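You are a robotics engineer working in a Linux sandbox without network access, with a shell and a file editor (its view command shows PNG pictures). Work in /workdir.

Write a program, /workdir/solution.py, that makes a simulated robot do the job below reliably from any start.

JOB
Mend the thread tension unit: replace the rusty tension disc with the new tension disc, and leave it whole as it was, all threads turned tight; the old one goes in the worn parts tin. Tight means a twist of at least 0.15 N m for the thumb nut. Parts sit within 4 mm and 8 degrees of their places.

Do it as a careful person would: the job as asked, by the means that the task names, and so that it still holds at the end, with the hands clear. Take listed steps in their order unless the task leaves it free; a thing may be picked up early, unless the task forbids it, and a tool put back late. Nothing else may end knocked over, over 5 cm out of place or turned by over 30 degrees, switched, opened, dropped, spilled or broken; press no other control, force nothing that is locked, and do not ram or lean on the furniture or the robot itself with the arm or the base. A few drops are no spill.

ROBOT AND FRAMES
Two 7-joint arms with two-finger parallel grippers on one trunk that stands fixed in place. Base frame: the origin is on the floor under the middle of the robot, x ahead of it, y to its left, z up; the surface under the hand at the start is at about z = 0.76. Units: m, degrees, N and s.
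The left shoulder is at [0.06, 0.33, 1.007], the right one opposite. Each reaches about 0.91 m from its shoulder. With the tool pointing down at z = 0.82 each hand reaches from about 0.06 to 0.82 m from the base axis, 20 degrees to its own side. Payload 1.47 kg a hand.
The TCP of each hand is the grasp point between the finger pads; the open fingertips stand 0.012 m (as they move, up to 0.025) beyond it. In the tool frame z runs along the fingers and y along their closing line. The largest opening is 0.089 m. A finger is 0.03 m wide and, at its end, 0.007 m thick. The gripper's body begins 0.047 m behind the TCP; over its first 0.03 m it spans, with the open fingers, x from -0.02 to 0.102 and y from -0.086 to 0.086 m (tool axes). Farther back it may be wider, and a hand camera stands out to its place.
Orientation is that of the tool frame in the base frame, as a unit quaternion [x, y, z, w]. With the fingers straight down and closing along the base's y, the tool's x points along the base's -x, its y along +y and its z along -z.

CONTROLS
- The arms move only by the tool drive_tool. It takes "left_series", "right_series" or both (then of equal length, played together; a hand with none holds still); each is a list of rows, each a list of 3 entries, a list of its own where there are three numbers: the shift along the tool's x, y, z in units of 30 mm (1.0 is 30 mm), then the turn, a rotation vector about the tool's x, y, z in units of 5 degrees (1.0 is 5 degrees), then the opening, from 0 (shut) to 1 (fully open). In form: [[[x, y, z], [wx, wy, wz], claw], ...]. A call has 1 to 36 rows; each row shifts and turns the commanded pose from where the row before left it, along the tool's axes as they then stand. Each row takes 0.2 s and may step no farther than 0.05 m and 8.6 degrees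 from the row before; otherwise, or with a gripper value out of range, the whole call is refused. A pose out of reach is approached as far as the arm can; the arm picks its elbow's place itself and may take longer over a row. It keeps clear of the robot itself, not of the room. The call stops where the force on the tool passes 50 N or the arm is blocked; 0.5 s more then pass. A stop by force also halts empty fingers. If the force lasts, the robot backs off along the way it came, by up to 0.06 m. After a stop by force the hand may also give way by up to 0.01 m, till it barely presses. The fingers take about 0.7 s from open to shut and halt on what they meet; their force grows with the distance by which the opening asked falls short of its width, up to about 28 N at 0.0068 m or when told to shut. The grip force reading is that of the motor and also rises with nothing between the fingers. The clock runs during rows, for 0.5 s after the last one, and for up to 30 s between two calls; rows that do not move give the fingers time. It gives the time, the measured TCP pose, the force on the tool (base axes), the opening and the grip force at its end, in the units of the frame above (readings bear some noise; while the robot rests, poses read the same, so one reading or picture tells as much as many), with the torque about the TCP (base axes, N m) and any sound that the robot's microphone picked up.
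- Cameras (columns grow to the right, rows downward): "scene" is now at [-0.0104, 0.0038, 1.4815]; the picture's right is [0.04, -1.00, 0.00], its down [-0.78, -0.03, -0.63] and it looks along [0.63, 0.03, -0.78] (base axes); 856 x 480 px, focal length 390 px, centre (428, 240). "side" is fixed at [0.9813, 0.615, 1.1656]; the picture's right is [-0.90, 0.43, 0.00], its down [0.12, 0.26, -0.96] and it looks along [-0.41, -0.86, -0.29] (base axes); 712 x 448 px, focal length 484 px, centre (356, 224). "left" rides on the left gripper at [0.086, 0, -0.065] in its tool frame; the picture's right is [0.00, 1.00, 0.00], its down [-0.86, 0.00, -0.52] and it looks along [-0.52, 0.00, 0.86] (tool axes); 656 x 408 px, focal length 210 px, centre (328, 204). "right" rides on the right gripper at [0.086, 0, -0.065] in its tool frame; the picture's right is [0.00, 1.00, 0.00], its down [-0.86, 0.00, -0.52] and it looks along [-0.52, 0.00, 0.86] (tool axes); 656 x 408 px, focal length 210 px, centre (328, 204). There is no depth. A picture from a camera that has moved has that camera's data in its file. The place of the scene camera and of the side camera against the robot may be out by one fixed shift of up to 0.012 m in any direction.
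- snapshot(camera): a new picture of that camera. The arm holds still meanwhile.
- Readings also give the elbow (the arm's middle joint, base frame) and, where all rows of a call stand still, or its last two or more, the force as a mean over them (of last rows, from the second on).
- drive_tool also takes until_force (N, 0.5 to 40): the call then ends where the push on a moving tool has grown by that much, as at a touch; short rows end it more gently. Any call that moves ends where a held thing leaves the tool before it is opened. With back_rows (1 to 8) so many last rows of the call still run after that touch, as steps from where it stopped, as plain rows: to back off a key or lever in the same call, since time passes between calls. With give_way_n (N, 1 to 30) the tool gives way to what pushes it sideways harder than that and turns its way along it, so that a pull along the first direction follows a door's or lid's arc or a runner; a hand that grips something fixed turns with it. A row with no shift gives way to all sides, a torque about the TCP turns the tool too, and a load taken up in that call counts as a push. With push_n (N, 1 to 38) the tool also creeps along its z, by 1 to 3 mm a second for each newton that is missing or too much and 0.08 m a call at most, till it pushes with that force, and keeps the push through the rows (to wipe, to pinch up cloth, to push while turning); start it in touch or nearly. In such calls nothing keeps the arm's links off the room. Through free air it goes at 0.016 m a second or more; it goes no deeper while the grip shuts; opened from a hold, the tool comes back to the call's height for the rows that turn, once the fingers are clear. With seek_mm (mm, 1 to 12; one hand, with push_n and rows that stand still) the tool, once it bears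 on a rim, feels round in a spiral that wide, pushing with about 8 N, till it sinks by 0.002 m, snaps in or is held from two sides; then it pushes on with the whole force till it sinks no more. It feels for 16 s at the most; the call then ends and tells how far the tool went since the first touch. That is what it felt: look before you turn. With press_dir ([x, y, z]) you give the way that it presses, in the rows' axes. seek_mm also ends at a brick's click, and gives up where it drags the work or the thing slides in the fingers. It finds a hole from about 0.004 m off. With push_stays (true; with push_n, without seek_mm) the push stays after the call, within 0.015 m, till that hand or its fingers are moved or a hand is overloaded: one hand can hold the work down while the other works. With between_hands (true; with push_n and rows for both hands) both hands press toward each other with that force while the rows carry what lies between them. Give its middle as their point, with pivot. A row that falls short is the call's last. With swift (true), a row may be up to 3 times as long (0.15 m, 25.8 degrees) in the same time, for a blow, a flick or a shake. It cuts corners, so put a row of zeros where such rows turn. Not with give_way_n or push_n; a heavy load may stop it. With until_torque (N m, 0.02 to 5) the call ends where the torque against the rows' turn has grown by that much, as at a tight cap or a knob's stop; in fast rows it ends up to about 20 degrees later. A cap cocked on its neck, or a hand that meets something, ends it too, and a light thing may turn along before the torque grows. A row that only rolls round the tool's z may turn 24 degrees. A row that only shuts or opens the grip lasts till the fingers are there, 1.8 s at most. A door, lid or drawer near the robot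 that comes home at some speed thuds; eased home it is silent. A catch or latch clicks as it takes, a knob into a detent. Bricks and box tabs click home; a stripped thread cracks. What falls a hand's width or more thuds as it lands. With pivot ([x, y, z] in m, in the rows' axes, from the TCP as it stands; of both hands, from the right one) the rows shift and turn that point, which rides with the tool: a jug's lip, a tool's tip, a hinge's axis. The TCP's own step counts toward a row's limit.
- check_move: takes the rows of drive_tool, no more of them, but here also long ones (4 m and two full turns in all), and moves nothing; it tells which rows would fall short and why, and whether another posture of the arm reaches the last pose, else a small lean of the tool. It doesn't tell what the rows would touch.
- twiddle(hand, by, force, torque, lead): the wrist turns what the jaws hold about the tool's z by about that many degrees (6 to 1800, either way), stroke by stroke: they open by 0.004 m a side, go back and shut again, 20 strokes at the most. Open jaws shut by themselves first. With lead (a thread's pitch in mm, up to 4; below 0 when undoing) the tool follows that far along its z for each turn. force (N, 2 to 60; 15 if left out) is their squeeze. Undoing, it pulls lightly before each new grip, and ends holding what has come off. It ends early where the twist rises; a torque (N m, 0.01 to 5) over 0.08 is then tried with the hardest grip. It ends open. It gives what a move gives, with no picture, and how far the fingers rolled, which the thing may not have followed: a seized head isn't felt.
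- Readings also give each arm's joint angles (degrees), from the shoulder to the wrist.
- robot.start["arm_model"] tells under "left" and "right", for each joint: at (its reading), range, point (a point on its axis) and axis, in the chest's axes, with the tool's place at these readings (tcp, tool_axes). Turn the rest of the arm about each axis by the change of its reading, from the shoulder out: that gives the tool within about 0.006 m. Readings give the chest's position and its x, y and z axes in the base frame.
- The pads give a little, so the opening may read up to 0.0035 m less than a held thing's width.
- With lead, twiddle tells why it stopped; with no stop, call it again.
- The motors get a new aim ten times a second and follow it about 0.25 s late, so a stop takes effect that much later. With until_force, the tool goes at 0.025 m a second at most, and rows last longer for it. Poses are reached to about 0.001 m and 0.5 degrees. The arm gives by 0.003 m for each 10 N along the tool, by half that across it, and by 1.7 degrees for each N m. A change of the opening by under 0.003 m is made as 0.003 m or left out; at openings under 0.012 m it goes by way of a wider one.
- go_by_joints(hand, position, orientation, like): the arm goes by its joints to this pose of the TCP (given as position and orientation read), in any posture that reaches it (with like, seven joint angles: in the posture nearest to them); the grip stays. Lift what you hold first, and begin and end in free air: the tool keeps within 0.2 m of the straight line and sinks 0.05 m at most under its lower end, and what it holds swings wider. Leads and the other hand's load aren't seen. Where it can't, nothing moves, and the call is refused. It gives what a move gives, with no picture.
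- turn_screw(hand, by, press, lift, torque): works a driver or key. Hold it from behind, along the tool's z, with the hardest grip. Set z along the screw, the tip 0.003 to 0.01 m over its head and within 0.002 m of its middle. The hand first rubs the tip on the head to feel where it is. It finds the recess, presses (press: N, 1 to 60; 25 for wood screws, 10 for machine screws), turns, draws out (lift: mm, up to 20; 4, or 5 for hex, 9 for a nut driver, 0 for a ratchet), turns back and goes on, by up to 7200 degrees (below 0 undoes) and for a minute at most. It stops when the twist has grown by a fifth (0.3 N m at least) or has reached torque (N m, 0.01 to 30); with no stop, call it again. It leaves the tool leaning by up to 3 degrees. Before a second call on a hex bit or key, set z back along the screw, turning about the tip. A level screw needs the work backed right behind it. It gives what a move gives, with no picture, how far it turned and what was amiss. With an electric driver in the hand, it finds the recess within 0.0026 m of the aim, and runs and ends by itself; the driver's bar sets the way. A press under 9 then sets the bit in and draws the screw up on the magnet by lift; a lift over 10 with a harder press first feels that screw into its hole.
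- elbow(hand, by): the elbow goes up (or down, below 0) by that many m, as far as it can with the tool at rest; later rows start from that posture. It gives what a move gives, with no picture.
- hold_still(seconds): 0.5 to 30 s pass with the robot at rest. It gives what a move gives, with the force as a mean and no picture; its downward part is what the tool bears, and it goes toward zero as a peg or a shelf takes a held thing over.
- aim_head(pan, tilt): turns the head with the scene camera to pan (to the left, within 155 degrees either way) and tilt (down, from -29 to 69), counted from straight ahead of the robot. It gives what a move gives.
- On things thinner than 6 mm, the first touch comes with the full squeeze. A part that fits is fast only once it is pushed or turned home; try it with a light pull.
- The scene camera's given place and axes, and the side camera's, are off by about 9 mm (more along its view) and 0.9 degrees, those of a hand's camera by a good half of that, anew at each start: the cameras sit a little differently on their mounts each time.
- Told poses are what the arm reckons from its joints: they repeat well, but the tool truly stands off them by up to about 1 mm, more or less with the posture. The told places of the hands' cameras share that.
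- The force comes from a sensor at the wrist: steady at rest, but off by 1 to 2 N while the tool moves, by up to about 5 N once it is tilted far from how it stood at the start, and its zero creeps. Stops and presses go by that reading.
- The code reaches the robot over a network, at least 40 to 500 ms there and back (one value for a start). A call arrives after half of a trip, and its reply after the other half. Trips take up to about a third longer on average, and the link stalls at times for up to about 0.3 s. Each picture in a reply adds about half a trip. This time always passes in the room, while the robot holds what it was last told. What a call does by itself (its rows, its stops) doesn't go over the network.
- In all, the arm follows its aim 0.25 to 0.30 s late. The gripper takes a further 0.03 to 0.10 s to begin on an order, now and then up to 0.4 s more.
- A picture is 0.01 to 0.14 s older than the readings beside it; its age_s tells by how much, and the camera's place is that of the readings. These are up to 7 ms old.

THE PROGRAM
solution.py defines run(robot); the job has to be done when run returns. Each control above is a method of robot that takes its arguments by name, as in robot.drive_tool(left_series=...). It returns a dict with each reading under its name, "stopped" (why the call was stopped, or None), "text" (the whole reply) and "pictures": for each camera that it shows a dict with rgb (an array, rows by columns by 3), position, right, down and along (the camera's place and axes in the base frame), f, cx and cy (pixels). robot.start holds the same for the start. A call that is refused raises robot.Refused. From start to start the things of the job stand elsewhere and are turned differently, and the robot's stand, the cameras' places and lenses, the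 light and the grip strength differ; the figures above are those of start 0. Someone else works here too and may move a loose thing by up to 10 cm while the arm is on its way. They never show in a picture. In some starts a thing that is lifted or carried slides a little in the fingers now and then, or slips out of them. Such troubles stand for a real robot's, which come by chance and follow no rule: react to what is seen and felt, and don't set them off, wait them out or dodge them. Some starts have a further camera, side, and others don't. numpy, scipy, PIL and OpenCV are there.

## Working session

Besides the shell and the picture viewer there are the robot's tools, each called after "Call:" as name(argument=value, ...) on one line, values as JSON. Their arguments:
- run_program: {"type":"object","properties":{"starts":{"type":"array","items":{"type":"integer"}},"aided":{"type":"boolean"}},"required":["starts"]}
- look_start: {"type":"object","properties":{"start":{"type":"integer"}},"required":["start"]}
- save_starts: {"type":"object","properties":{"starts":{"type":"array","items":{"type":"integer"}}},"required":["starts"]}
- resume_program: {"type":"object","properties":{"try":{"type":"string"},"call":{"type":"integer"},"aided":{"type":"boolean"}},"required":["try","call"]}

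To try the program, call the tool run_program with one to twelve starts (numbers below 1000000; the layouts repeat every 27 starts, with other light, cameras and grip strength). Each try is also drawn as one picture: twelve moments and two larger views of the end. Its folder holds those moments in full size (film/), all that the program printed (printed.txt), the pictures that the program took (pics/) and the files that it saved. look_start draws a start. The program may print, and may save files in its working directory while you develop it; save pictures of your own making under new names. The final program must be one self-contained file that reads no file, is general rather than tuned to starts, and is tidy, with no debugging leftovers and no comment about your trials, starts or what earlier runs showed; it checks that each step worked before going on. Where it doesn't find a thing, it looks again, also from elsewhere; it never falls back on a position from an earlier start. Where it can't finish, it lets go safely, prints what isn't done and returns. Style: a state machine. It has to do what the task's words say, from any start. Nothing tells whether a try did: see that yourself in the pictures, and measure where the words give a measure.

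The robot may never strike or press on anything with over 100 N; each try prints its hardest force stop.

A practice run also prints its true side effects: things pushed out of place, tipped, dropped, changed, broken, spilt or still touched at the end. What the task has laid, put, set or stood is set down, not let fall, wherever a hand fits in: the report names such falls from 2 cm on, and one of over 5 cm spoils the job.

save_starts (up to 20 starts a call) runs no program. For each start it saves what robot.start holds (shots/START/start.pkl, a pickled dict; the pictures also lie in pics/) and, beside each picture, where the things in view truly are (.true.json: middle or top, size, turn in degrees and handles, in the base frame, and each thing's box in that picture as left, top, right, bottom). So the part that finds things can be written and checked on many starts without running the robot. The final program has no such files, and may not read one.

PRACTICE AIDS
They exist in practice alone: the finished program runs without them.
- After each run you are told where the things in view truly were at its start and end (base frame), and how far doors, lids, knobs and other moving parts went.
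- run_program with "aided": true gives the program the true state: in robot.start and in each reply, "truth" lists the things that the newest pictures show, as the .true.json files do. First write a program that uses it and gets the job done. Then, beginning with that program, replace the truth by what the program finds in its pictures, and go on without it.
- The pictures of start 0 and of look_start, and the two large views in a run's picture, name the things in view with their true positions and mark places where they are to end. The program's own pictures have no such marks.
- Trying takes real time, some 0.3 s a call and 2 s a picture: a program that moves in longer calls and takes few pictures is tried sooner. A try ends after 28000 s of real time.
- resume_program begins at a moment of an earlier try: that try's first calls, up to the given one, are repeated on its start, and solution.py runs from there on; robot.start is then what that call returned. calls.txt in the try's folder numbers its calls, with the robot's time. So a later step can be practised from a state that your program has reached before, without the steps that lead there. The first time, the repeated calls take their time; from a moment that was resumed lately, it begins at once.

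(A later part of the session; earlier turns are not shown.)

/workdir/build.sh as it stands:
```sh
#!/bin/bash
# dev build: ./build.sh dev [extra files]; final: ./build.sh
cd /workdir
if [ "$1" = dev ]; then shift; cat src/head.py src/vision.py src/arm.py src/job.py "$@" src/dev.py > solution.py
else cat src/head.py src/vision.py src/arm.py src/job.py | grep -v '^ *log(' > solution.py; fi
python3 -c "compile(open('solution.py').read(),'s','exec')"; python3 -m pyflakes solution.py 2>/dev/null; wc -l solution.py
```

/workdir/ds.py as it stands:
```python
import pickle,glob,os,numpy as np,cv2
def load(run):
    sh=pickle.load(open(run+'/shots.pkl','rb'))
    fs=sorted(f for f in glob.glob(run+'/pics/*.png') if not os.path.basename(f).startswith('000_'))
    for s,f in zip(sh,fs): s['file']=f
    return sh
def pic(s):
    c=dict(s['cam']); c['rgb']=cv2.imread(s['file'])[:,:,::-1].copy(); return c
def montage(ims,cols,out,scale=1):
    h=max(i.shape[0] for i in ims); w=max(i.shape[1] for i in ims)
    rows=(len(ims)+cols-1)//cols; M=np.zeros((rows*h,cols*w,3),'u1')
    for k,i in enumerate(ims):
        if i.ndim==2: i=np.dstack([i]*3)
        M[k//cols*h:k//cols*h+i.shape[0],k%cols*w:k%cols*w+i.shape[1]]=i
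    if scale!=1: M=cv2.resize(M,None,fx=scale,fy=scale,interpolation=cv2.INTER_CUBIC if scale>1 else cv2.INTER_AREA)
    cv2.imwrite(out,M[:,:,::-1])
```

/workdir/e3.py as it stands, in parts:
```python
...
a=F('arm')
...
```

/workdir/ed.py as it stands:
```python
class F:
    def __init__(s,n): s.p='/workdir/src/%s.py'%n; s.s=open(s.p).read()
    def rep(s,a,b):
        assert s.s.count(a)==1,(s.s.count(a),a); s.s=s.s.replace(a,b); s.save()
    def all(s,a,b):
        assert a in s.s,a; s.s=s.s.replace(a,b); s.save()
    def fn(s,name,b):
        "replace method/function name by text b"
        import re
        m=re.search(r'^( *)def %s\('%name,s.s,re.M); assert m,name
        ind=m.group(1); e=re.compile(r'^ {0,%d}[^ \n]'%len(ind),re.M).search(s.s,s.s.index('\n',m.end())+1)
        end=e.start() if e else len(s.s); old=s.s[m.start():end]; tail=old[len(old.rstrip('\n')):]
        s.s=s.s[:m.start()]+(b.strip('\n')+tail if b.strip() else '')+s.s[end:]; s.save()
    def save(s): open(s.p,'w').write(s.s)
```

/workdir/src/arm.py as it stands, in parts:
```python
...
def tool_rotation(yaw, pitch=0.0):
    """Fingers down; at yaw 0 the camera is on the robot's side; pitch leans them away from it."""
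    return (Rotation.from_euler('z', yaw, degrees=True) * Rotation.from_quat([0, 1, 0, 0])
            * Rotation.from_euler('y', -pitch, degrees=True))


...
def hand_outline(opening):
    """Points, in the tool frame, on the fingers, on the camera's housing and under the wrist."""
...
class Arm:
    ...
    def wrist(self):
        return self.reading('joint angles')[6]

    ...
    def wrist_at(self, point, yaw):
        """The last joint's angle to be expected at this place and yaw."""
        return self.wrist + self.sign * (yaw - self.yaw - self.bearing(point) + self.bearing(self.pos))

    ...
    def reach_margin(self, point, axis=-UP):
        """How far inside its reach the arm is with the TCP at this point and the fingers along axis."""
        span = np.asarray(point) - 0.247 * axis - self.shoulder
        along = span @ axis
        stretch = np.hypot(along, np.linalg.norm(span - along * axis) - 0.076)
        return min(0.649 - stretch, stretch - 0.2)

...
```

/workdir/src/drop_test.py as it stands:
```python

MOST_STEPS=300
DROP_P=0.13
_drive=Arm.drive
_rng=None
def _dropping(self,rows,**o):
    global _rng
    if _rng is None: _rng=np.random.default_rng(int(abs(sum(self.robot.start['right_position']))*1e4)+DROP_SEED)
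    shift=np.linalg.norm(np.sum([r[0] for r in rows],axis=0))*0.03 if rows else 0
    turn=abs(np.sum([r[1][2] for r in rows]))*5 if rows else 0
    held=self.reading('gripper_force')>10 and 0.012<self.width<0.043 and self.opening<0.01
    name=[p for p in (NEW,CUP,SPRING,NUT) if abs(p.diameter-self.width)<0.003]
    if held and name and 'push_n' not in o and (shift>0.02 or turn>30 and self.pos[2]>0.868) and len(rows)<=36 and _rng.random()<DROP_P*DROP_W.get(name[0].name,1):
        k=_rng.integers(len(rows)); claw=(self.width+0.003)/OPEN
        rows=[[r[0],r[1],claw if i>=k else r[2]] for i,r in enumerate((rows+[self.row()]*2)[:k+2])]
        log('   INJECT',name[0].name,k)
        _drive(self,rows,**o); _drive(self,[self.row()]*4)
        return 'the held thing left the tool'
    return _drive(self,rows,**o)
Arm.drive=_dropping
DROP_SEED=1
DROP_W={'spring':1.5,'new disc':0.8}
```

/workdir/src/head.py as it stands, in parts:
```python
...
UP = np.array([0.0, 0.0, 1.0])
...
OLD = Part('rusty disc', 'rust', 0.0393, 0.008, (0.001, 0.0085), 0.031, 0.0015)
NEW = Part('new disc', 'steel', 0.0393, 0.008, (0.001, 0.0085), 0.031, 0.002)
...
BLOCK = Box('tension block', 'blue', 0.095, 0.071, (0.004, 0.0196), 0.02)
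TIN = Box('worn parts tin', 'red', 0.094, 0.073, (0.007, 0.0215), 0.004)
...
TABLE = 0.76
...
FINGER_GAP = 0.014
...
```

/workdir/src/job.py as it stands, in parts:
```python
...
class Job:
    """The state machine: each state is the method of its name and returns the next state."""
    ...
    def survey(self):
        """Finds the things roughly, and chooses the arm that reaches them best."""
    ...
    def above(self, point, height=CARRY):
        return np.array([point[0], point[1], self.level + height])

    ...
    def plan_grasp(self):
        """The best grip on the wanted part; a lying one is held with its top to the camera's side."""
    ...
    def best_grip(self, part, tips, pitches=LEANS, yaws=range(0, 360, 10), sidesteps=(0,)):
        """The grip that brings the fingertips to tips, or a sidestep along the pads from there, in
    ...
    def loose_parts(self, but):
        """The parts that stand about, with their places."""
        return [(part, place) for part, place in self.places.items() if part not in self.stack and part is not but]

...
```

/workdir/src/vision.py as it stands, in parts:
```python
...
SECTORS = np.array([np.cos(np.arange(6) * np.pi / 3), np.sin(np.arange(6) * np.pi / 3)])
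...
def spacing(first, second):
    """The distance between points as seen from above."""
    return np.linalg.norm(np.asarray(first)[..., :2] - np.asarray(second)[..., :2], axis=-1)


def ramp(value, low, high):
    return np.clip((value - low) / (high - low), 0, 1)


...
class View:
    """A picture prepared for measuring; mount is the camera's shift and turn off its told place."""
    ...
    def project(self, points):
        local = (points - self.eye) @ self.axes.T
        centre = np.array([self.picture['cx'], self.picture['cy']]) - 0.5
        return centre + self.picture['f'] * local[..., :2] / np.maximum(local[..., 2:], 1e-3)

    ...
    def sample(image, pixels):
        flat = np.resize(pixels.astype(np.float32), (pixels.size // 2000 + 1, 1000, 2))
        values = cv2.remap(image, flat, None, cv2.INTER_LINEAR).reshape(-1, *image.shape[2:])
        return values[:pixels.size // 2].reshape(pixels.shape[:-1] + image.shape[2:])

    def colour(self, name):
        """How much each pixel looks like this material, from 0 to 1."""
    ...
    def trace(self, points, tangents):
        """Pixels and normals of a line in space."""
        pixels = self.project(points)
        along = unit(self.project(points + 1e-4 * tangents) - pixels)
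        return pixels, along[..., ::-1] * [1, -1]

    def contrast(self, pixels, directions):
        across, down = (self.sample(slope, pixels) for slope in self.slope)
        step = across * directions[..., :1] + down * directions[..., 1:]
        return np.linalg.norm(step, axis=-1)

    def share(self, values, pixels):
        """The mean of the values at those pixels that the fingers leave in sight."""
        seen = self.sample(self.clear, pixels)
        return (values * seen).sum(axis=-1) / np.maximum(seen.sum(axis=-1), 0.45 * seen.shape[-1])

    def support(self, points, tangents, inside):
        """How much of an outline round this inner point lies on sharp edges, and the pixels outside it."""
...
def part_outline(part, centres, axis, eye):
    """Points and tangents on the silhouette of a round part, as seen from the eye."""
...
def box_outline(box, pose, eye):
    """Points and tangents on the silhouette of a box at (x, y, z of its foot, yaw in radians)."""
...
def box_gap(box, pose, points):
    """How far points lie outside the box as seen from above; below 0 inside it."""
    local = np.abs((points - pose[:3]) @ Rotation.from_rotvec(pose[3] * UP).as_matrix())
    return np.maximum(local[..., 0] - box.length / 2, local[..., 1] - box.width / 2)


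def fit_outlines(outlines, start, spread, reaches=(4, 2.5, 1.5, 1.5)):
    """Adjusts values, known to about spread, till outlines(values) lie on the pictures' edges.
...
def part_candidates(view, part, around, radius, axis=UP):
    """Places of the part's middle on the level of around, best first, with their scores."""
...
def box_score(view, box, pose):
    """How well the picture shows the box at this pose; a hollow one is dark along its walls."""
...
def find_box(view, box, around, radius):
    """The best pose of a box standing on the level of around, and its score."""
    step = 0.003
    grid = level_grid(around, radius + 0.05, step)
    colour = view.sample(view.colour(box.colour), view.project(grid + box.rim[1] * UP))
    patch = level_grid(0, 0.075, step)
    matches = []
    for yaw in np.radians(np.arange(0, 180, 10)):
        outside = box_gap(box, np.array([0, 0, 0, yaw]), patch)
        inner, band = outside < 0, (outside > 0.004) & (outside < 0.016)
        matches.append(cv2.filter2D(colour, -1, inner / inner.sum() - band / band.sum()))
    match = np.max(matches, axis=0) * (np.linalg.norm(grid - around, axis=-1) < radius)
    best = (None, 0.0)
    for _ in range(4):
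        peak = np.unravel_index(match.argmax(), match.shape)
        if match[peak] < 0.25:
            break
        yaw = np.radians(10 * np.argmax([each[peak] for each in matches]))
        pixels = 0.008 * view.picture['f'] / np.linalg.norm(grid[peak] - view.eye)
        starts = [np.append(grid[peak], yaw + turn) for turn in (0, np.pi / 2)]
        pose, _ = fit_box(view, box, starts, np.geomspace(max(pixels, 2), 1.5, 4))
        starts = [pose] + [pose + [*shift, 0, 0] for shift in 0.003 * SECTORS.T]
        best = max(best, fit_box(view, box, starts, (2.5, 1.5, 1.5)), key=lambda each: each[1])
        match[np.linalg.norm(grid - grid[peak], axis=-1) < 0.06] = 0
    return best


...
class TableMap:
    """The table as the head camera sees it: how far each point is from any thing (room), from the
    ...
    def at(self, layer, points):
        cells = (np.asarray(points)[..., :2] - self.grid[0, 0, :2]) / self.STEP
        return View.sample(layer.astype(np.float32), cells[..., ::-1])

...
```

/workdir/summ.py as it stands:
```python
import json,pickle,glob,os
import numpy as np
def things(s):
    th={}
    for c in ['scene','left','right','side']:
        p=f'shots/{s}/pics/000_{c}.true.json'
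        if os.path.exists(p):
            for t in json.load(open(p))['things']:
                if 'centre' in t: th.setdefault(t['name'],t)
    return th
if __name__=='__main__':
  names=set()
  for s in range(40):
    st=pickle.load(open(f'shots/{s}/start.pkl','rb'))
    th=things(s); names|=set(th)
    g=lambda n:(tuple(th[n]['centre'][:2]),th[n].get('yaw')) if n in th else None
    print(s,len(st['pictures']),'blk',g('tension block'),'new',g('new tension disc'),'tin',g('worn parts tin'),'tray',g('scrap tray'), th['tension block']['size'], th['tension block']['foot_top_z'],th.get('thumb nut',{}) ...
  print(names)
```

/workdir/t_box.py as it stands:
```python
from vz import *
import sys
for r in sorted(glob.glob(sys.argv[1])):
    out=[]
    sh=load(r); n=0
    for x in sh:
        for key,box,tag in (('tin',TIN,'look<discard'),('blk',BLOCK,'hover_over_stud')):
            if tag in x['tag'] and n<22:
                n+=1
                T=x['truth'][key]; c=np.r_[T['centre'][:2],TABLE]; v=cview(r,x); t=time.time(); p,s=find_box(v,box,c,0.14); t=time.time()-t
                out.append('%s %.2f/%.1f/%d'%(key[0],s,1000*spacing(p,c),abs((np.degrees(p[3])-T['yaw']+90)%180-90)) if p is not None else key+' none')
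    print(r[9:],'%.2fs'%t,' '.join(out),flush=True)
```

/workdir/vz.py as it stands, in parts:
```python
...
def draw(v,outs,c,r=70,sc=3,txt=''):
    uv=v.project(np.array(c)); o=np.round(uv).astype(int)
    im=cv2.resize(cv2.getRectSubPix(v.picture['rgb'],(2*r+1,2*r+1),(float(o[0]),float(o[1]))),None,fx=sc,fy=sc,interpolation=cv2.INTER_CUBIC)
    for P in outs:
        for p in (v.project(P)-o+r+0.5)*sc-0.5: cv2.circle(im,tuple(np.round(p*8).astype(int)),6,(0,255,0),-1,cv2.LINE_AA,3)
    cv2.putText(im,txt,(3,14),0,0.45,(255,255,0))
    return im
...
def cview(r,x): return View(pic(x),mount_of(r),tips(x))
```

```bash
cd /workdir && python3 - <<'E'
from ed import F
v=F('vision')
v.fn('fit_box','''
def fit_box(view, box, pose, reaches):
    return fit_outlines(lambda trial: [(view, *box_outline(box, trial, view.eye))],
                        pose, [0.005, 0.005, 1e-6, 0.1], reaches)


def settle_box(view, box, pose):
    """The pose close to this one whose outline lies on the sharpest edges, and not on lettering."""
    def sharpness(trial):
        pixels, normals = view.trace(*box_outline(box, trial, view.eye))
        return view.share(view.contrast(pixels, normals), pixels)

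    starts = [pose] + [pose + [*shift, 0, 0] for shift in 0.003 * SECTORS.T]
    return max((fit_box(view, box, start, (2.5, 1.5, 1.5)) for start in starts), key=sharpness)
''')
v.rep('''        starts = [np.append(grid[peak], yaw + turn) for turn in (0, np.pi / 2)]
        pose, _ = fit_box(view, box, starts, np.geomspace(max(pixels, 2), 1.5, 4))
        starts = [pose] + [pose + [*shift, 0, 0] for shift in 0.003 * SECTORS.T]
        best = max(best, fit_box(view, box, starts, (2.5, 1.5, 1.5)), key=lambda each: each[1])
''','''        for turn in (0, np.pi / 2):
            pose = fit_box(view, box, np.append(grid[peak], yaw + turn), np.geomspace(max(pixels, 2), 1.5, 4))
            pose = settle_box(view, box, pose)
            best = max(best, (pose, box_score(view, box, pose)), key=lambda each: each[1])
''')
E
python3 t_box.py 'runs/022*' | cut -c1-200; cat t_scene.py | head -30
```

```text
start27 0.26s b 0.79/1.4/0 b 0.86/1.1/0 b 0.87/1.0/0 b 0.89/1.1/0 t 0.77/1.1/0 t 0.83/0.9/0 b 0.84/0.8/0 b 0.81/0.8/0 b 0.84/0.9/0 b 0.84/0.9/0 b 0.78/1.1/0 b 0.73/1.1/0
start28 0.51s b 0.72/1.1/1 b 0.85/0.7/1 b 0.87/0.5/1 b 0.88/0.8/1 t 0.75/1.7/1 t 0.85/1.6/1 b 0.85/0.8/1 b 0.82/0.4/1 b 0.87/0.7/1 b 0.83/0.9/1 b 0.83/0.8/0 b 0.79/1.7/0
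start29 0.30s b 0.77/0.9/0 b 0.85/1.5/0 b 0.87/1.4/0 b 0.87/1.4/0 t 0.81/1.4/0 t 0.87/1.6/0 b 0.87/1.4/0 b 0.88/1.4/0 b 0.85/1.6/0 b 0.86/1.4/0 b 0.81/1.5/0 b 0.81/0.5/0
start30 0.27s b 0.77/0.7/0 b 0.82/0.3/0 b 0.84/0.2/0 b 0.83/0.4/0 t 0.73/4.5/0 t 0.92/0.9/1 t 0.69/4.5/0 t 0.89/0.9/1 t 0.66/4.4/0 t 0.87/0.7/1 t 0.70/4.5/0 t 0.88/1.1/1 t 0.65/4.3/0 t 0.87/0.8/1 t 0.
start31 0.75s b 0.83/0.1/0 b 0.83/0.8/0 b 0.88/1.2/0 b 0.89/0.2/0 t 0.74/1.2/0 t 0.80/0.9/0 b 0.86/0.5/0 b 0.86/0.7/0 b 0.89/1.0/0 b 0.77/1.0/0 b 0.75/1.1/0 b 0.71/0.2/1
start32 0.51s b 0.82/0.4/1 b 0.87/0.7/0 b 0.88/0.5/0 b 0.89/0.8/0 t 0.74/1.6/0 t 0.85/1.0/1 b 0.82/0.5/0 b 0.78/0.6/1 b 0.85/0.8/0 b 0.87/1.0/1 b 0.81/1.4/0 b 0.81/1.5/0
start33 0.23s b 0.80/0.9/0 b 0.83/0.3/0 b 0.84/0.2/0 b 0.90/0.1/0 t 0.78/1.5/0 t 0.85/2.0/0 b 0.78/0.0/0 b 0.87/0.2/0 b 0.79/0.1/0 b 0.79/0.5/0 b 0.72/0.4/0 b 0.79/1.2/0
start41 0.27s b 0.75/0.6/0 b 0.85/1.1/0 b 0.87/1.3/0 b 0.88/1.0/0 t 0.76/2.8/0 t 0.86/1.9/0 b 0.86/0.8/0 b 0.84/0.8/0 b 0.84/0.8/0 b 0.79/1.3/0 b 0.83/0.3/0 b 0.81/0.3/0 b 0.81/0.3/0
start43 0.50s b 0.82/1.6/0 b 0.80/1.0/0 b 0.83/1.1/0 b 0.88/0.6/0 t 0.88/1.8/0 t 0.86/2.1/0 b 0.81/0.6/0 b 0.77/0.3/0 b 0.75/0.5/0 b 0.81/0.4/0 b 0.72/1.2/0 b 0.83/1.2/0
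start48 0.47s b 0.66/0.5/0 b 0.78/0.7/0 b 0.81/0.4/0 b 0.82/0.4/0 t 0.51/0.3/1 t 0.60/1.2/0 b 0.88/0.8/0 b 0.78/1.0/0 b 0.77/1.6/0 b 0.67/1.0/0 b 0.71/0.3/0 b 0.76/1.2/0
start50 0.26s b 0.72/0.4/0 b 0.86/0.6/0 b 0.88/0.7/0 b 0.88/0.9/0 t 0.85/1.4/0 t 0.85/1.8/0 b 0.84/0.8/0 b 0.87/0.9/0 b 0.86/1.0/0 b 0.72/1.0/0 b 0.72/1.1/0 b 0.81/1.5/0
start53 0.52s b 0.80/1.0/0 b 0.86/1.0/0 b 0.87/1.0/0 b 0.88/0.8/0 t 0.50/2.0/0 t 0.56/1.8/0 b 0.85/0.7/0 b 0.85/1.4/0 b 0.85/1.1/0 b 0.85/0.3/0 b 0.82/0.8/0 b 0.79/1.0/0
exec(open('/workdir/vz.py').read())
from summ import things
L=[(s,pic(load(f'/workdir/runs/013_start{s}')[0])) for s in (0,1,2,3,4,5,6,7,8,9,11,14)]+[(s,pickle.load(open(f'/workdir/shots/{s}/start.pkl','rb'))['pictures']['scene']) for s in range(10,40)]
for s,c in L:
    t0=time.time(); v=View(c); T=things(s); a=np.array([0.6,0,TABLE])
    b,sb=find_box(v,BLOCK,a,0.5); t,st=find_box(v,TIN,a,0.5)
    eb=b[:2]-T['tension block']['centre'][:2] if b is not None else np.zeros(2); et=t[:2]-T['worn parts tin']['centre'][:2] if t is not None else np.zeros(2)
    F=part_candidates(v,NEW,a+0.004*UP,0.4); pd=np.array(T['new tension disc']['centre'][:2])+eb
    print(s,(eb*1000).round(),'%.2f'%sb,((et-eb)*1000).round(),'%.2f'%st,' '.join('%.2f%s'%(sc,'*' if np.hypot(*(q[:2]-pd))<0.015 else '') for sc,q in F),'%.1f'%(time.time()-t0))
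```

```bash
cd /workdir && python3 - <<'E'
from vz import *
ims=[]
for r in sorted(glob.glob('runs/01[78]_*')+glob.glob('runs/022*')):
    if not os.path.exists(r+'/shots.pkl'): continue
    for x in [x for x in load(r) if 'look<discard' in x['tag'] and 'file' in x][:2]:
        v=cview(r,x); T=x['truth']['tin']; c=np.r_[T['centre'][:2],TABLE]; box=TIN
        pose=settle_box(v,TIN,np.r_[c,np.radians(T['yaw'])])
        points, tangents = box_outline(box, pose, v.eye); centre = pose[:3] + box.rim[1] * UP
        inner = v.project(centre + 0.75 * (points - centre) * [1, 1, 0]); colour = v.share(v.sample(v.colour(box.colour), inner), inner)
        walls = v.project(pose[:3] + 0.6 * box.rim[1] * UP + 0.95 * (points - centre) * [1, 1, 0]); d=np.percentile(v.sample(v.shade, walls), 25)
        s=box_score(v,TIN,pose)
        if s<0.7:
            print(r,'%.2f sup %.2f col %.2f dark %.2f'%(s,v.support(points,tangents,centre)[0],colour,d),np.median(-np.diff(v.sample(v.tone,inner),axis=1),axis=0))
            ims.append(draw(v,[points],c,90,2,r[5:]))
montage(ims[:12],4,'/tmp/a.png')
E
```

```text
runs/018_start23 0.63 sup 0.67 col 0.59 dark -1.93 [0.56281245 0.053388  ]
runs/022_start30 0.47 sup 0.36 col 0.60 dark -1.81 [1.1244283  0.13470119]
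runs/022_start48 0.53 sup 0.75 col 0.37 dark -1.97 [ 0.36039653 -0.01134855]
runs/022_start48 0.61 sup 0.97 col 0.38 dark -2.10 [ 0.37549222 -0.01557088]
runs/022_start53 0.51 sup 0.73 col 0.35 dark -2.03 [ 0.3060994  -0.01247337]
runs/022_start53 0.56 sup 0.97 col 0.32 dark -2.13 [ 0.30049872 -0.01184407]
```

View /tmp/a.png

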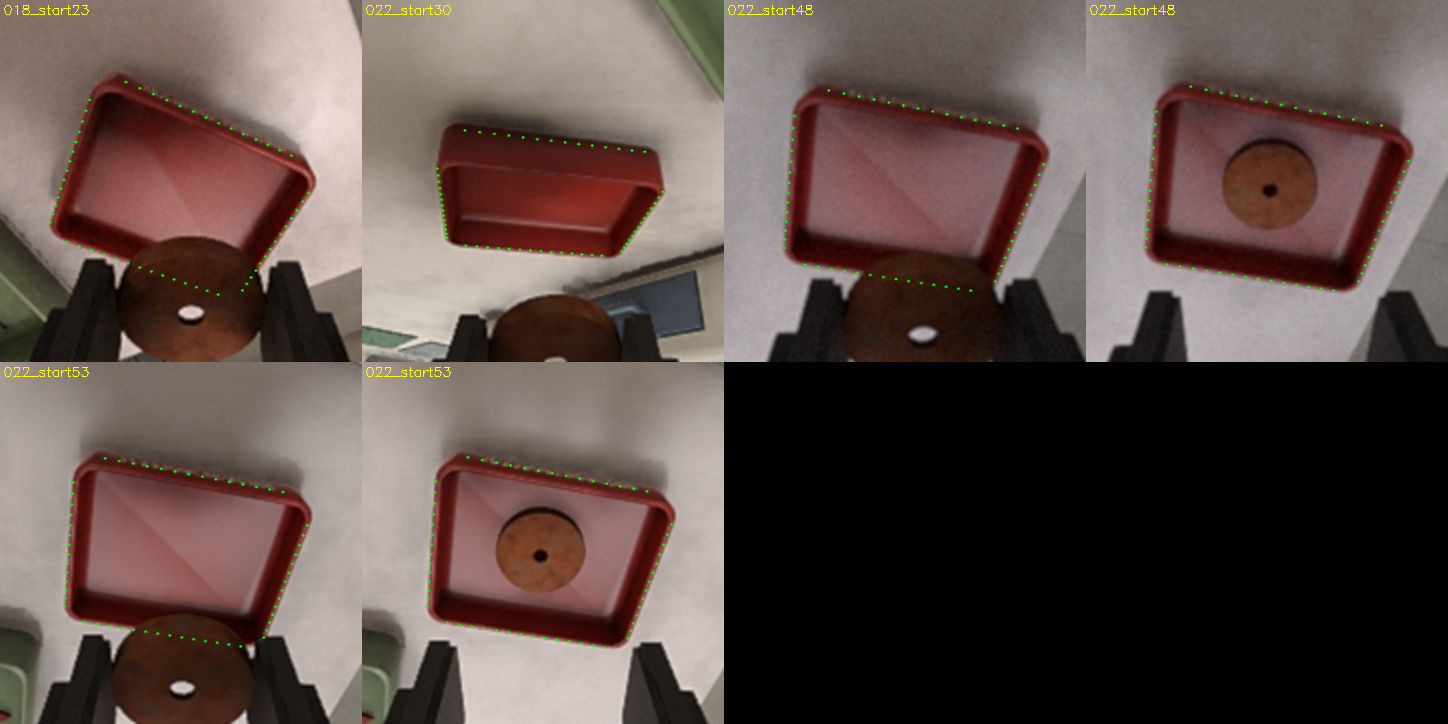

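```bash
cd /workdir && python3 - <<'E'
from ed import F
F('head').rep("'red': (0.72, 0.07, 0.38, 0.12)","'red': (0.8, 0.07, 0.8, 0.12)")
F('vision').rep('''            elif name == 'table':''','''            elif name == 'red':
                match *= ramp(hue[..., 0], 0.15, 0.3)
            elif name == 'table':''')
E
cat > t_scene2.py <<'E'
from vz import *
import sys
for r in sorted(glob.glob(sys.argv[1])):
    if not os.path.exists(r+'/shots.pkl'): continue
    sh=load(r); x=sh[0]; t0=time.time(); v=View(pic(x)); a=np.array([0.6,0,TABLE]); T={}
    for y in sh[:8]: T={**y['truth'],**T}
    if 'tin' not in T or 'new' not in T: continue
    b,sb=find_box(v,BLOCK,a,0.4); t,st=find_box(v,TIN,b[:3],0.45)
    eb=b[:2]-T['blk']['centre'][:2]; et=t[:2]-T['tin']['centre'][:2]-eb
    F=part_candidates(v,NEW,b[:3]+0.004*UP,0.35); pd=np.array(T['new']['centre'][:2])+eb
    w=lambda p,k:abs((np.degrees(p[3])-T[k]['yaw']+90)%180-90)
    print(r[5:],'%.2f e%d y%d'%(sb,1000*np.hypot(*eb),w(b,'blk')),'tin %.2f e%d y%d'%(st,1000*np.hypot(*et),w(t,'tin')),' '.join('%.2f%s'%(sc,'*' if np.hypot(*(q[:2]-pd))<0.015 else '') for sc,q in F[:2]),'%.1fs'%(time.time()-t0),flush=True)
E
python3 t_scene2.py 'runs/01[78]*' > /tmp/s1.txt & python3 t_scene2.py 'runs/02[12]*'; wait; cat /tmp/s1.txt; python3 t_box.py 'runs/022*' | sed 's/b [0-9./]*//g' | cut -c1-100
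```

```text
021_start0 0.83 e5 y0 tin 0.87 e3 y0 0.71* 0.54 2.7s
021_start1 0.85 e12 y0 tin 0.90 e2 y1 0.93* 0.55 2.5s
021_start10 0.81 e22 y2 tin 0.98 e8 y3 0.95* 0.60 1.9s
021_start4 0.83 e19 y0 tin 0.94 e4 y0 0.94* 0.53 2.4s
021_start6 0.77 e21 y0 tin 0.92 e5 y0 0.94* 0.60 2.0s
021_start8 0.81 e11 y1 tin 0.96 e10 y1 0.87* 0.69 2.3s
022_start27 0.85 e6 y0 tin 0.96 e0 y0 0.69* 0.58 2.1s
022_start28 0.83 e10 y0 tin 0.91 e3 y0 0.91* 0.60 2.1s
022_start29 0.83 e10 y0 tin 0.92 e1 y0 0.90* 0.62 2.3s
022_start30 0.67 e15 y2 tin 0.94 e9 y0 0.98* 0.58 2.0s
022_start31 0.79 e18 y0 tin 0.93 e3 y0 0.97* 0.55 2.3s
022_start32 0.84 e14 y0 tin 0.92 e2 y0 0.90* 0.56 2.0s
022_start33 0.77 e15 y0 tin 0.94 e5 y0 0.98* 0.54 1.8s
022_start41 0.80 e14 y0 tin 0.97 e4 y0 0.98* 0.60 2.2s
022_start43 0.84 e7 y0 tin 0.98 e8 y1 0.97* 0.67 1.8s
022_start48 0.71 e19 y0 tin 0.97 e5 y1 0.93* 0.55 2.4s
022_start50 0.78 e16 y1 tin 0.87 e5 y0 0.96* 0.61 1.8s
022_start53 0.81 e10 y0 tin 0.96 e3 y0 0.96* 0.54 2.6s
017_start13 0.81 e12 y0 tin 0.98 e2 y0 0.97* 0.54 2.4s
017_start15 0.82 e9 y0 tin 0.98 e2 y0 0.95* 0.50 2.1s
017_start16 0.83 e23 y0 tin 0.93 e3 y0 0.96* 0.60 1.7s
017_start17 0.86 e17 y0 tin 0.89 e2 y1 0.78* 0.60 1.9s
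017_start18 0.85 e15 y0 tin 0.91 e1 y0 0.95* 0.55 2.0s
017_start19 0.84 e22 y1 tin 0.88 e4 y0 0.65* 0.61 2.3s
017_start20 0.87 e10 y0 tin 0.90 e3 y0 0.93* 0.56 2.4s
017_start21 0.78 e9 y0 tin 0.98 e1 y0 0.95* 0.54 2.6s
017_start22 0.81 e44 y0 tin 0.95 e7 y0 0.91* 0.58 2.2s
017_start23 0.78 e13 y0 tin 0.88 e0 y0 0.97* 0.54 2.6s
017_start24 0.84 e17 y0 tin 0.91 e2 y0 0.94* 0.54 2.7s
017_start25 0.89 e34 y0 tin 0.89 e5 y1 0.93* 0.65 2.3s
018_start14 0.82 e11 y1 tin 0.94 e6 y1 0.97* 0.54 1.9s
018_start15 0.82 e9 y0 tin 0.98 e2 y0 0.95* 0.50 2.0s
018_start17 0.87 e17 y0 tin 0.88 e2 y0 0.78* 0.68 1.8s
018_start21 0.79 e9 y1 tin 0.98 e1 y0 0.94* 0.55 2.5s
018_start23 0.78 e13 y0 tin 0.88 e0 y0 0.97* 0.54 2.6s
018_start26 0.86 e33 y0 tin 0.90 e7 y1 0.96* 0.56 2.5s
start27 0.24s     t 0.84/1.1/0 t 0.93/0.9/0      
start28 0.49s     t 0.77/1.7/1 t 0.91/1.6/1      
start29 0.26s     t 0.83/1.4/0 t 0.94/1.6/0      
start30 0.25s     t 0.88/4.5/0 t 0.93/0.9/1 t 0.83/4.5/0 t 0.89/0.9/1 t 0.80/4.4/0 t 0.88/0.7/1 t 0.
start31 0.67s     t 0.79/1.2/0 t 0.87/0.9/0      
start32 0.46s     t 0.76/1.9/0 t 0.92/1.1/1      
start33 0.22s     t 0.83/1.5/0 t 0.92/2.0/0      
start41 0.25s     t 0.81/2.8/0 t 0.93/1.9/0       
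start43 0.45s     t 0.95/1.8/0 t 0.92/2.1/0      
start48 0.42s     t 0.62/0.3/1 t 0.77/1.2/0      
start50 0.24s     t 0.89/1.4/0 t 0.90/1.8/0      
start53 0.46s     t 0.62/2.0/0 t 0.71/1.8/0      
```

```bash
cd /workdir && cat > t_scene3.py <<'E'
from vz import *
import sys
ims=[]
for r in sorted(glob.glob('runs/017*')+glob.glob('runs/022*')):
    if not os.path.exists(r+'/shots.pkl'): continue
    sh=load(r); x=sh[0]; v=View(pic(x)); T={}
    for y in sh[:8]: T={**y['truth'],**T}
    b,sb=find_box(v,BLOCK,np.r_[T['blk']['centre'][:2],TABLE],0.08); eb=b[:2]-T['blk']['centre'][:2]
    F=part_candidates(v,NEW,b[:3]+0.004*UP,0.35); pd=np.array(T['new']['centre'][:2])+eb; m=TableMap(v,b[:3])
    print(r[5:],' '.join('%.2f%s(b%d m%d d%d)'%(sc,'*' if np.hypot(*(q[:2]-pd))<0.015 else '',1000*m.at(m.berth,q),1000*m.at(m.margin,q),1000*spacing(q,b)) for sc,q in F[:3]),flush=True)
    if F[0][0]-F[1][0]<0.26:
        for sc,q in F[:2]: ims.append(draw(v,[part_outline(NEW,q,UP,v.eye)[0]],q,25,4,'%s %.2f'%(r[9:],sc)))
montage(ims,6,'/tmp/a.png')
E
python3 t_scene3.py
```

```text
017_start13 0.97*(b253 m100 d229) 0.53(b78 m147 d307) 0.53(b529 m0 d280)
017_start15 0.95*(b251 m89 d187) 0.50(b-12 m210 d368) 0.50(b293 m0 d256)
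017_start16 0.96*(b262 m83 d170) 0.60(b67 m267 d80) 0.53(b517 m0 d393)
017_start17 0.78*(b134 m33 d248) 0.60(b114 m203 d322) 0.56(b38 m153 d306)
017_start18 0.95*(b196 m162 d132) 0.55(b-16 m151 d229) 0.51(b77 m272 d76)
017_start19 0.65*(b66 m145 d143) 0.61(b-50 m4 d446) 0.61(b84 m129 d348)
017_start20 0.93*(b256 m99 d121) 0.56(b78 m148 d316) 0.54(b-2 m234 d317)
017_start21 0.95*(b203 m120 d122) 0.54(b198 m0 d299) 0.51(b-22 m255 d317)
017_start22 0.91*(b66 m218 d123) 0.58(b72 m143 d264) 0.55(b-12 m344 d202)
017_start23 0.97*(b195 m166 d211) 0.54(b89 m147 d301) 0.50(b-65 m101 d391)
017_start24 0.94*(b130 m130 d127) 0.54(b251 m0 d406) 0.54(b57 m152 d169)
017_start25 0.93*(b188 m94 d135) 0.65(b82 m170 d337) 0.58(b72 m164 d346)
022_start27 0.69*(b96 m248 d97) 0.58(b84 m155 d277) 0.54(b309 m0 d334)
022_start28 0.91*(b242 m109 d180) 0.60(b496 m0 d367) 0.53(b397 m0 d277)
022_start29 0.90*(b239 m116 d142) 0.62(b84 m165 d340) 0.59(b68 m159 d352)
022_start30 0.98*(b184 m180 d281) 0.58(b61 m155 d294) 0.53(b251 m0 d340)
022_start31 0.97*(b125 m100 d118) 0.55(b80 m145 d195) 0.52(b55 m243 d72)
022_start32 0.90*(b138 m71 d192) 0.56(b198 m0 d343) 0.55(b84 m151 d266)
022_start33 0.98*(b107 m232 d173) 0.54(b70 m175 d80) 0.54(b-5 m9 d235)
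022_start41 0.98*(b75 m258 d146) 0.60(b84 m171 d361) 0.56(b320 m0 d369)
022_start43 0.97*(b254 m85 d166) 0.67(b85 m150 d232) 0.59(b70 m260 d76)
022_start48 0.93*(b200 m113 d123) 0.55(b261 m0 d314) 0.51(b36 m148 d218)
022_start50 0.96*(b184 m158 d204) 0.61(b541 m0 d321) 0.56(b85 m151 d262)
022_start53 0.96*(b205 m56 d117) 0.54(b109 m241 d73) 0.52(b82 m150 d310)
```

View /tmp/a.png

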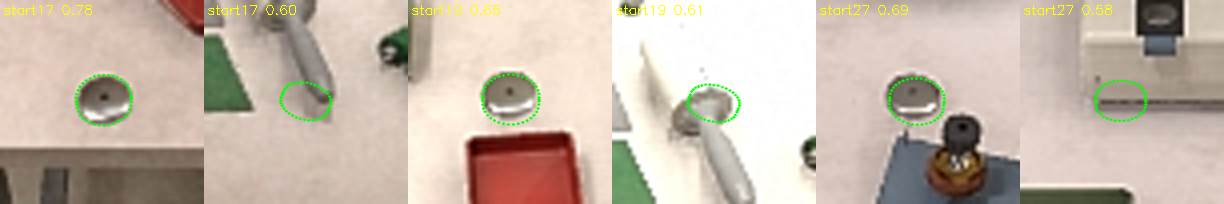

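```bash
cd /workdir && python3 - <<'E'
from ed import F
j=F('job')
j.rep('''        self.places = {NEW: centre for score, centre in discs[:1] if score > 0.5}
''','''        discs.sort(key=lambda disc: 0.4 * spacing(disc[1], block) - disc[0])
        self.places = {NEW: centre for score, centre in discs[:1] if score > 0.5}
''')
j.rep("yaws=np.degrees(tin[3]) + np.array([80, 90, 100, 260, 270, 280]))","yaws=np.degrees(tin[3]) + np.r_[60:121:10, 240:301:10])")
j.fn('crowding','''
    def crowding(self, fingers, body, part):
        """A cost for how close these points of the hand come to things other than the part."""
        hand = np.vstack([fingers, body])
        height, room = hand[:, 2] - self.level, self.map.at(self.map.room, hand)
        gaps = [np.maximum(spacing(hand, self.stud) - 0.03, height - 0.09),
                np.maximum(room - 0.005, height - 0.035)[len(fingers):]]
        for box, pose in self.boxes.items():
            gap = box_gap(box, pose, hand)
            gaps.append(np.maximum((np.abs(gap) if box.hollow else gap) - 0.005, height - box.rim[1] - 0.001))
        for other, place in self.loose_parts(part):
            gaps.append(np.maximum(spacing(hand, place) - other.diameter / 2 - 0.006, height - 0.025))
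        gaps = np.concatenate(gaps)
        near_things = np.maximum(0.015 - room, 0)[height < 0.04]
        near_tall = np.maximum(0.04 - self.map.at(self.map.berth, hand), 0)
        return (5000 * np.maximum(-gaps, 0).sum() + 100 * (np.maximum(0.012 - gaps, 0).sum() + near_things.sum())
                + 30 * near_tall.sum())
''')
j.rep("self.crowding(point + rotation.apply(outline), part)","self.crowding(*(point + rotation.apply(each) for each in outline), part)")
a=F('arm')
a.rep('''    """Points, in the tool frame, on the fingers, on the camera's housing and under the wrist."""''','''    """Points, in the tool frame, on the fingers and on the body: the camera's housing and the wrist."""''')
a.rep("return np.array(fingers + housing + wrist)","return np.array(fingers), np.array(housing + wrist)")
E
cat > t_plan.py <<'E'
"offline: plan discard and new-disc grips on every layout"
import sys,pickle,glob,os,time
sys.path.insert(0,'/workdir')
from ds import *
exec(''.join(open('/workdir/src/%s.py'%n).read() for n in ('head','vision','arm','job')))
log=lambda *a:None
seen=set()
for r in sorted(glob.glob('runs/01[378]*')+glob.glob('runs/02[12]*')):
    s=int(r.split('start')[1])
    if not os.path.exists(r+'/shots.pkl') or s%27 in seen: continue
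    sh=load(r)
    class R:
        start=pickle.load(open('shots/%d/start.pkl'%(s if s<40 else s%27),'rb')); Refused=KeyError
    job=Job(R); job.park=lambda a:None; job.head_views=lambda:[View(pic(sh[0]))]
    try: job.survey()
    except GiveUp: continue
    seen.add(s%27); T={}
    for y in sh[:8]: T={**y['truth'],**T}
    ov,rough=job.overview; shift=np.r_[T['blk']['centre'][:2],TABLE]-rough[:3]; ov.eye=ov.eye+shift
    job.boxes={BLOCK:rough+[*shift,0],TIN:job.boxes[TIN]+[*shift,0]}; job.places={NEW:job.places[NEW]+shift}; job.map=TableMap(ov,job.stud)
    tin=job.boxes[TIN]; t=time.time()
    g=job.best_grip(OLD,job.above(tin,TIN.floor+OLD.clearance),yaws=np.degrees(tin[3])+np.r_[60:121:10,240:301:10])
    job.wanted=NEW; h=job.plan_grasp(); t=time.time()-t
    f=lambda g,p:'pitch %d wrist %d reach %d cost %.0f'%(g.pitch,job.arm.wrist_at(g.point,g.yaw),1000*job.arm.reach_margin(g.point,tool_rotation(g.yaw,g.pitch).apply(UP)),job.crowding(*(g.point+tool_rotation(g.yaw,g.pitch).apply(e) for e in hand_outline(p.diameter+FINGER_GAP)),p))
    print(s%27,job.arm.side[0],'tin: off %d'%((g.yaw-np.degrees(tin[3]))%180-90),f(g,OLD),'| new:',f(h,NEW),'%.1fs'%t,flush=True)
E
python3 t_plan.py | sort -n
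```

```text
0 r tin: off -19 pitch 0 wrist -117 reach 125 cost 35 | new: pitch 0 wrist -94 reach 56 cost 21 0.3s
1 r tin: off -9 pitch 0 wrist -127 reach 130 cost 34 | new: pitch 0 wrist -123 reach 213 cost 8 0.3s
2 r tin: off 20 pitch 0 wrist -118 reach 113 cost 34 | new: pitch 0 wrist -119 reach 167 cost 9 0.3s
3 r tin: off 30 pitch 24 wrist -124 reach 24 cost 65 | new: pitch 0 wrist -126 reach 64 cost 11 0.3s
4 l tin: off 20 pitch 0 wrist -131 reach 206 cost 34 | new: pitch 0 wrist -136 reach 132 cost 9 0.3s
5 r tin: off -9 pitch 0 wrist -115 reach 108 cost 34 | new: pitch 0 wrist -119 reach 191 cost 9 0.3s
6 r tin: off 30 pitch 0 wrist 142 reach 102 cost 37 | new: pitch 0 wrist 133 reach 28 cost 13 0.3s
7 r tin: off 10 pitch 0 wrist -107 reach 115 cost 34 | new: pitch 0 wrist -114 reach 191 cost 8 0.3s
8 l tin: off 30 pitch 0 wrist -132 reach 202 cost 41 | new: pitch 8 wrist -83 reach 50 cost 23 0.3s
9 l tin: off 30 pitch 0 wrist -142 reach 142 cost 35 | new: pitch 0 wrist -87 reach 150 cost 12 0.3s
10 r tin: off 19 pitch 0 wrist -109 reach 135 cost 34 | new: pitch 0 wrist -109 reach 60 cost 10 0.3s
11 r tin: off -20 pitch 0 wrist -125 reach 60 cost 34 | new: pitch 0 wrist -132 reach 44 cost 9 0.3s
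13 r tin: off 19 pitch 0 wrist -106 reach 65 cost 34 | new: pitch 0 wrist -136 reach 191 cost 10 0.3s
14 r tin: off 29 pitch 0 wrist 142 reach 135 cost 35 | new: pitch 8 wrist 134 reach 26 cost 15 0.3s
15 l tin: off 30 pitch 16 wrist -133 reach 182 cost 52 | new: pitch 0 wrist -139 reach 53 cost 8 0.3s
16 r tin: off -9 pitch 0 wrist -101 reach 74 cost 34 | new: pitch 0 wrist -112 reach 164 cost 9 0.3s
17 r tin: off -10 pitch 0 wrist -74 reach 63 cost 36 | new: pitch 0 wrist -125 reach 117 cost 9 0.3s
18 l tin: off 10 pitch 0 wrist -124 reach 181 cost 34 | new: pitch 0 wrist -134 reach 21 cost 10 0.3s
19 r tin: off 30 pitch 0 wrist -56 reach 144 cost 35 | new: pitch 0 wrist -126 reach 63 cost 18 0.3s
20 l tin: off 9 pitch 0 wrist -133 reach 218 cost 34 | new: pitch 0 wrist -130 reach 51 cost 9 0.3s
21 r tin: off 19 pitch 0 wrist 135 reach 141 cost 35 | new: pitch 0 wrist -132 reach 220 cost 9 0.3s
22 r tin: off -9 pitch 0 wrist -133 reach 83 cost 38 | new: pitch 8 wrist -118 reach 39 cost 17 0.3s
23 r tin: off -19 pitch 8 wrist -130 reach 43 cost 34 | new: pitch 0 wrist -136 reach 83 cost 9 0.3s
24 l tin: off 20 pitch 0 wrist -136 reach 201 cost 40 | new: pitch 0 wrist -135 reach 128 cost 8 0.3s
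25 r tin: off 0 pitch 8 wrist -122 reach 81 cost 44 | new: pitch 0 wrist -137 reach 219 cost 8 0.3s
26 r tin: off 30 pitch 0 wrist -59 reach 62 cost 37 | new: pitch 0 wrist -124 reach 158 cost 8 0.3s
```

```bash
cd /workdir && sed -i 's/np.r_\[60:121:10, 240:301:10\]/np.r_[70:111:10, 250:291:10]/' src/job.py && sed -i 's/np.r_\[60:121:10,240:301:10\]/np.r_[70:111:10,250:291:10]/' t_plan.py && python3 t_plan.py | sort -n | cut -d'|' -f1 | grep -v "pitch 0"
```

```text
3 r tin: off 20 pitch -24 wrist 65 reach 10 cost 50 
15 l tin: off 20 pitch 16 wrist -143 reach 174 cost 49 
23 r tin: off -19 pitch 8 wrist -130 reach 43 cost 34 
25 r tin: off 0 pitch 8 wrist -122 reach 81 cost 44 
```

```bash
cd /workdir && sed -i 's/DROP_SEED=1/DROP_SEED=2/; s/MOST_STEPS=300/MOST_STEPS=130/' src/drop_test.py && ./build.sh dev src/drop_test.py
```

```text
1502 solution.py
```

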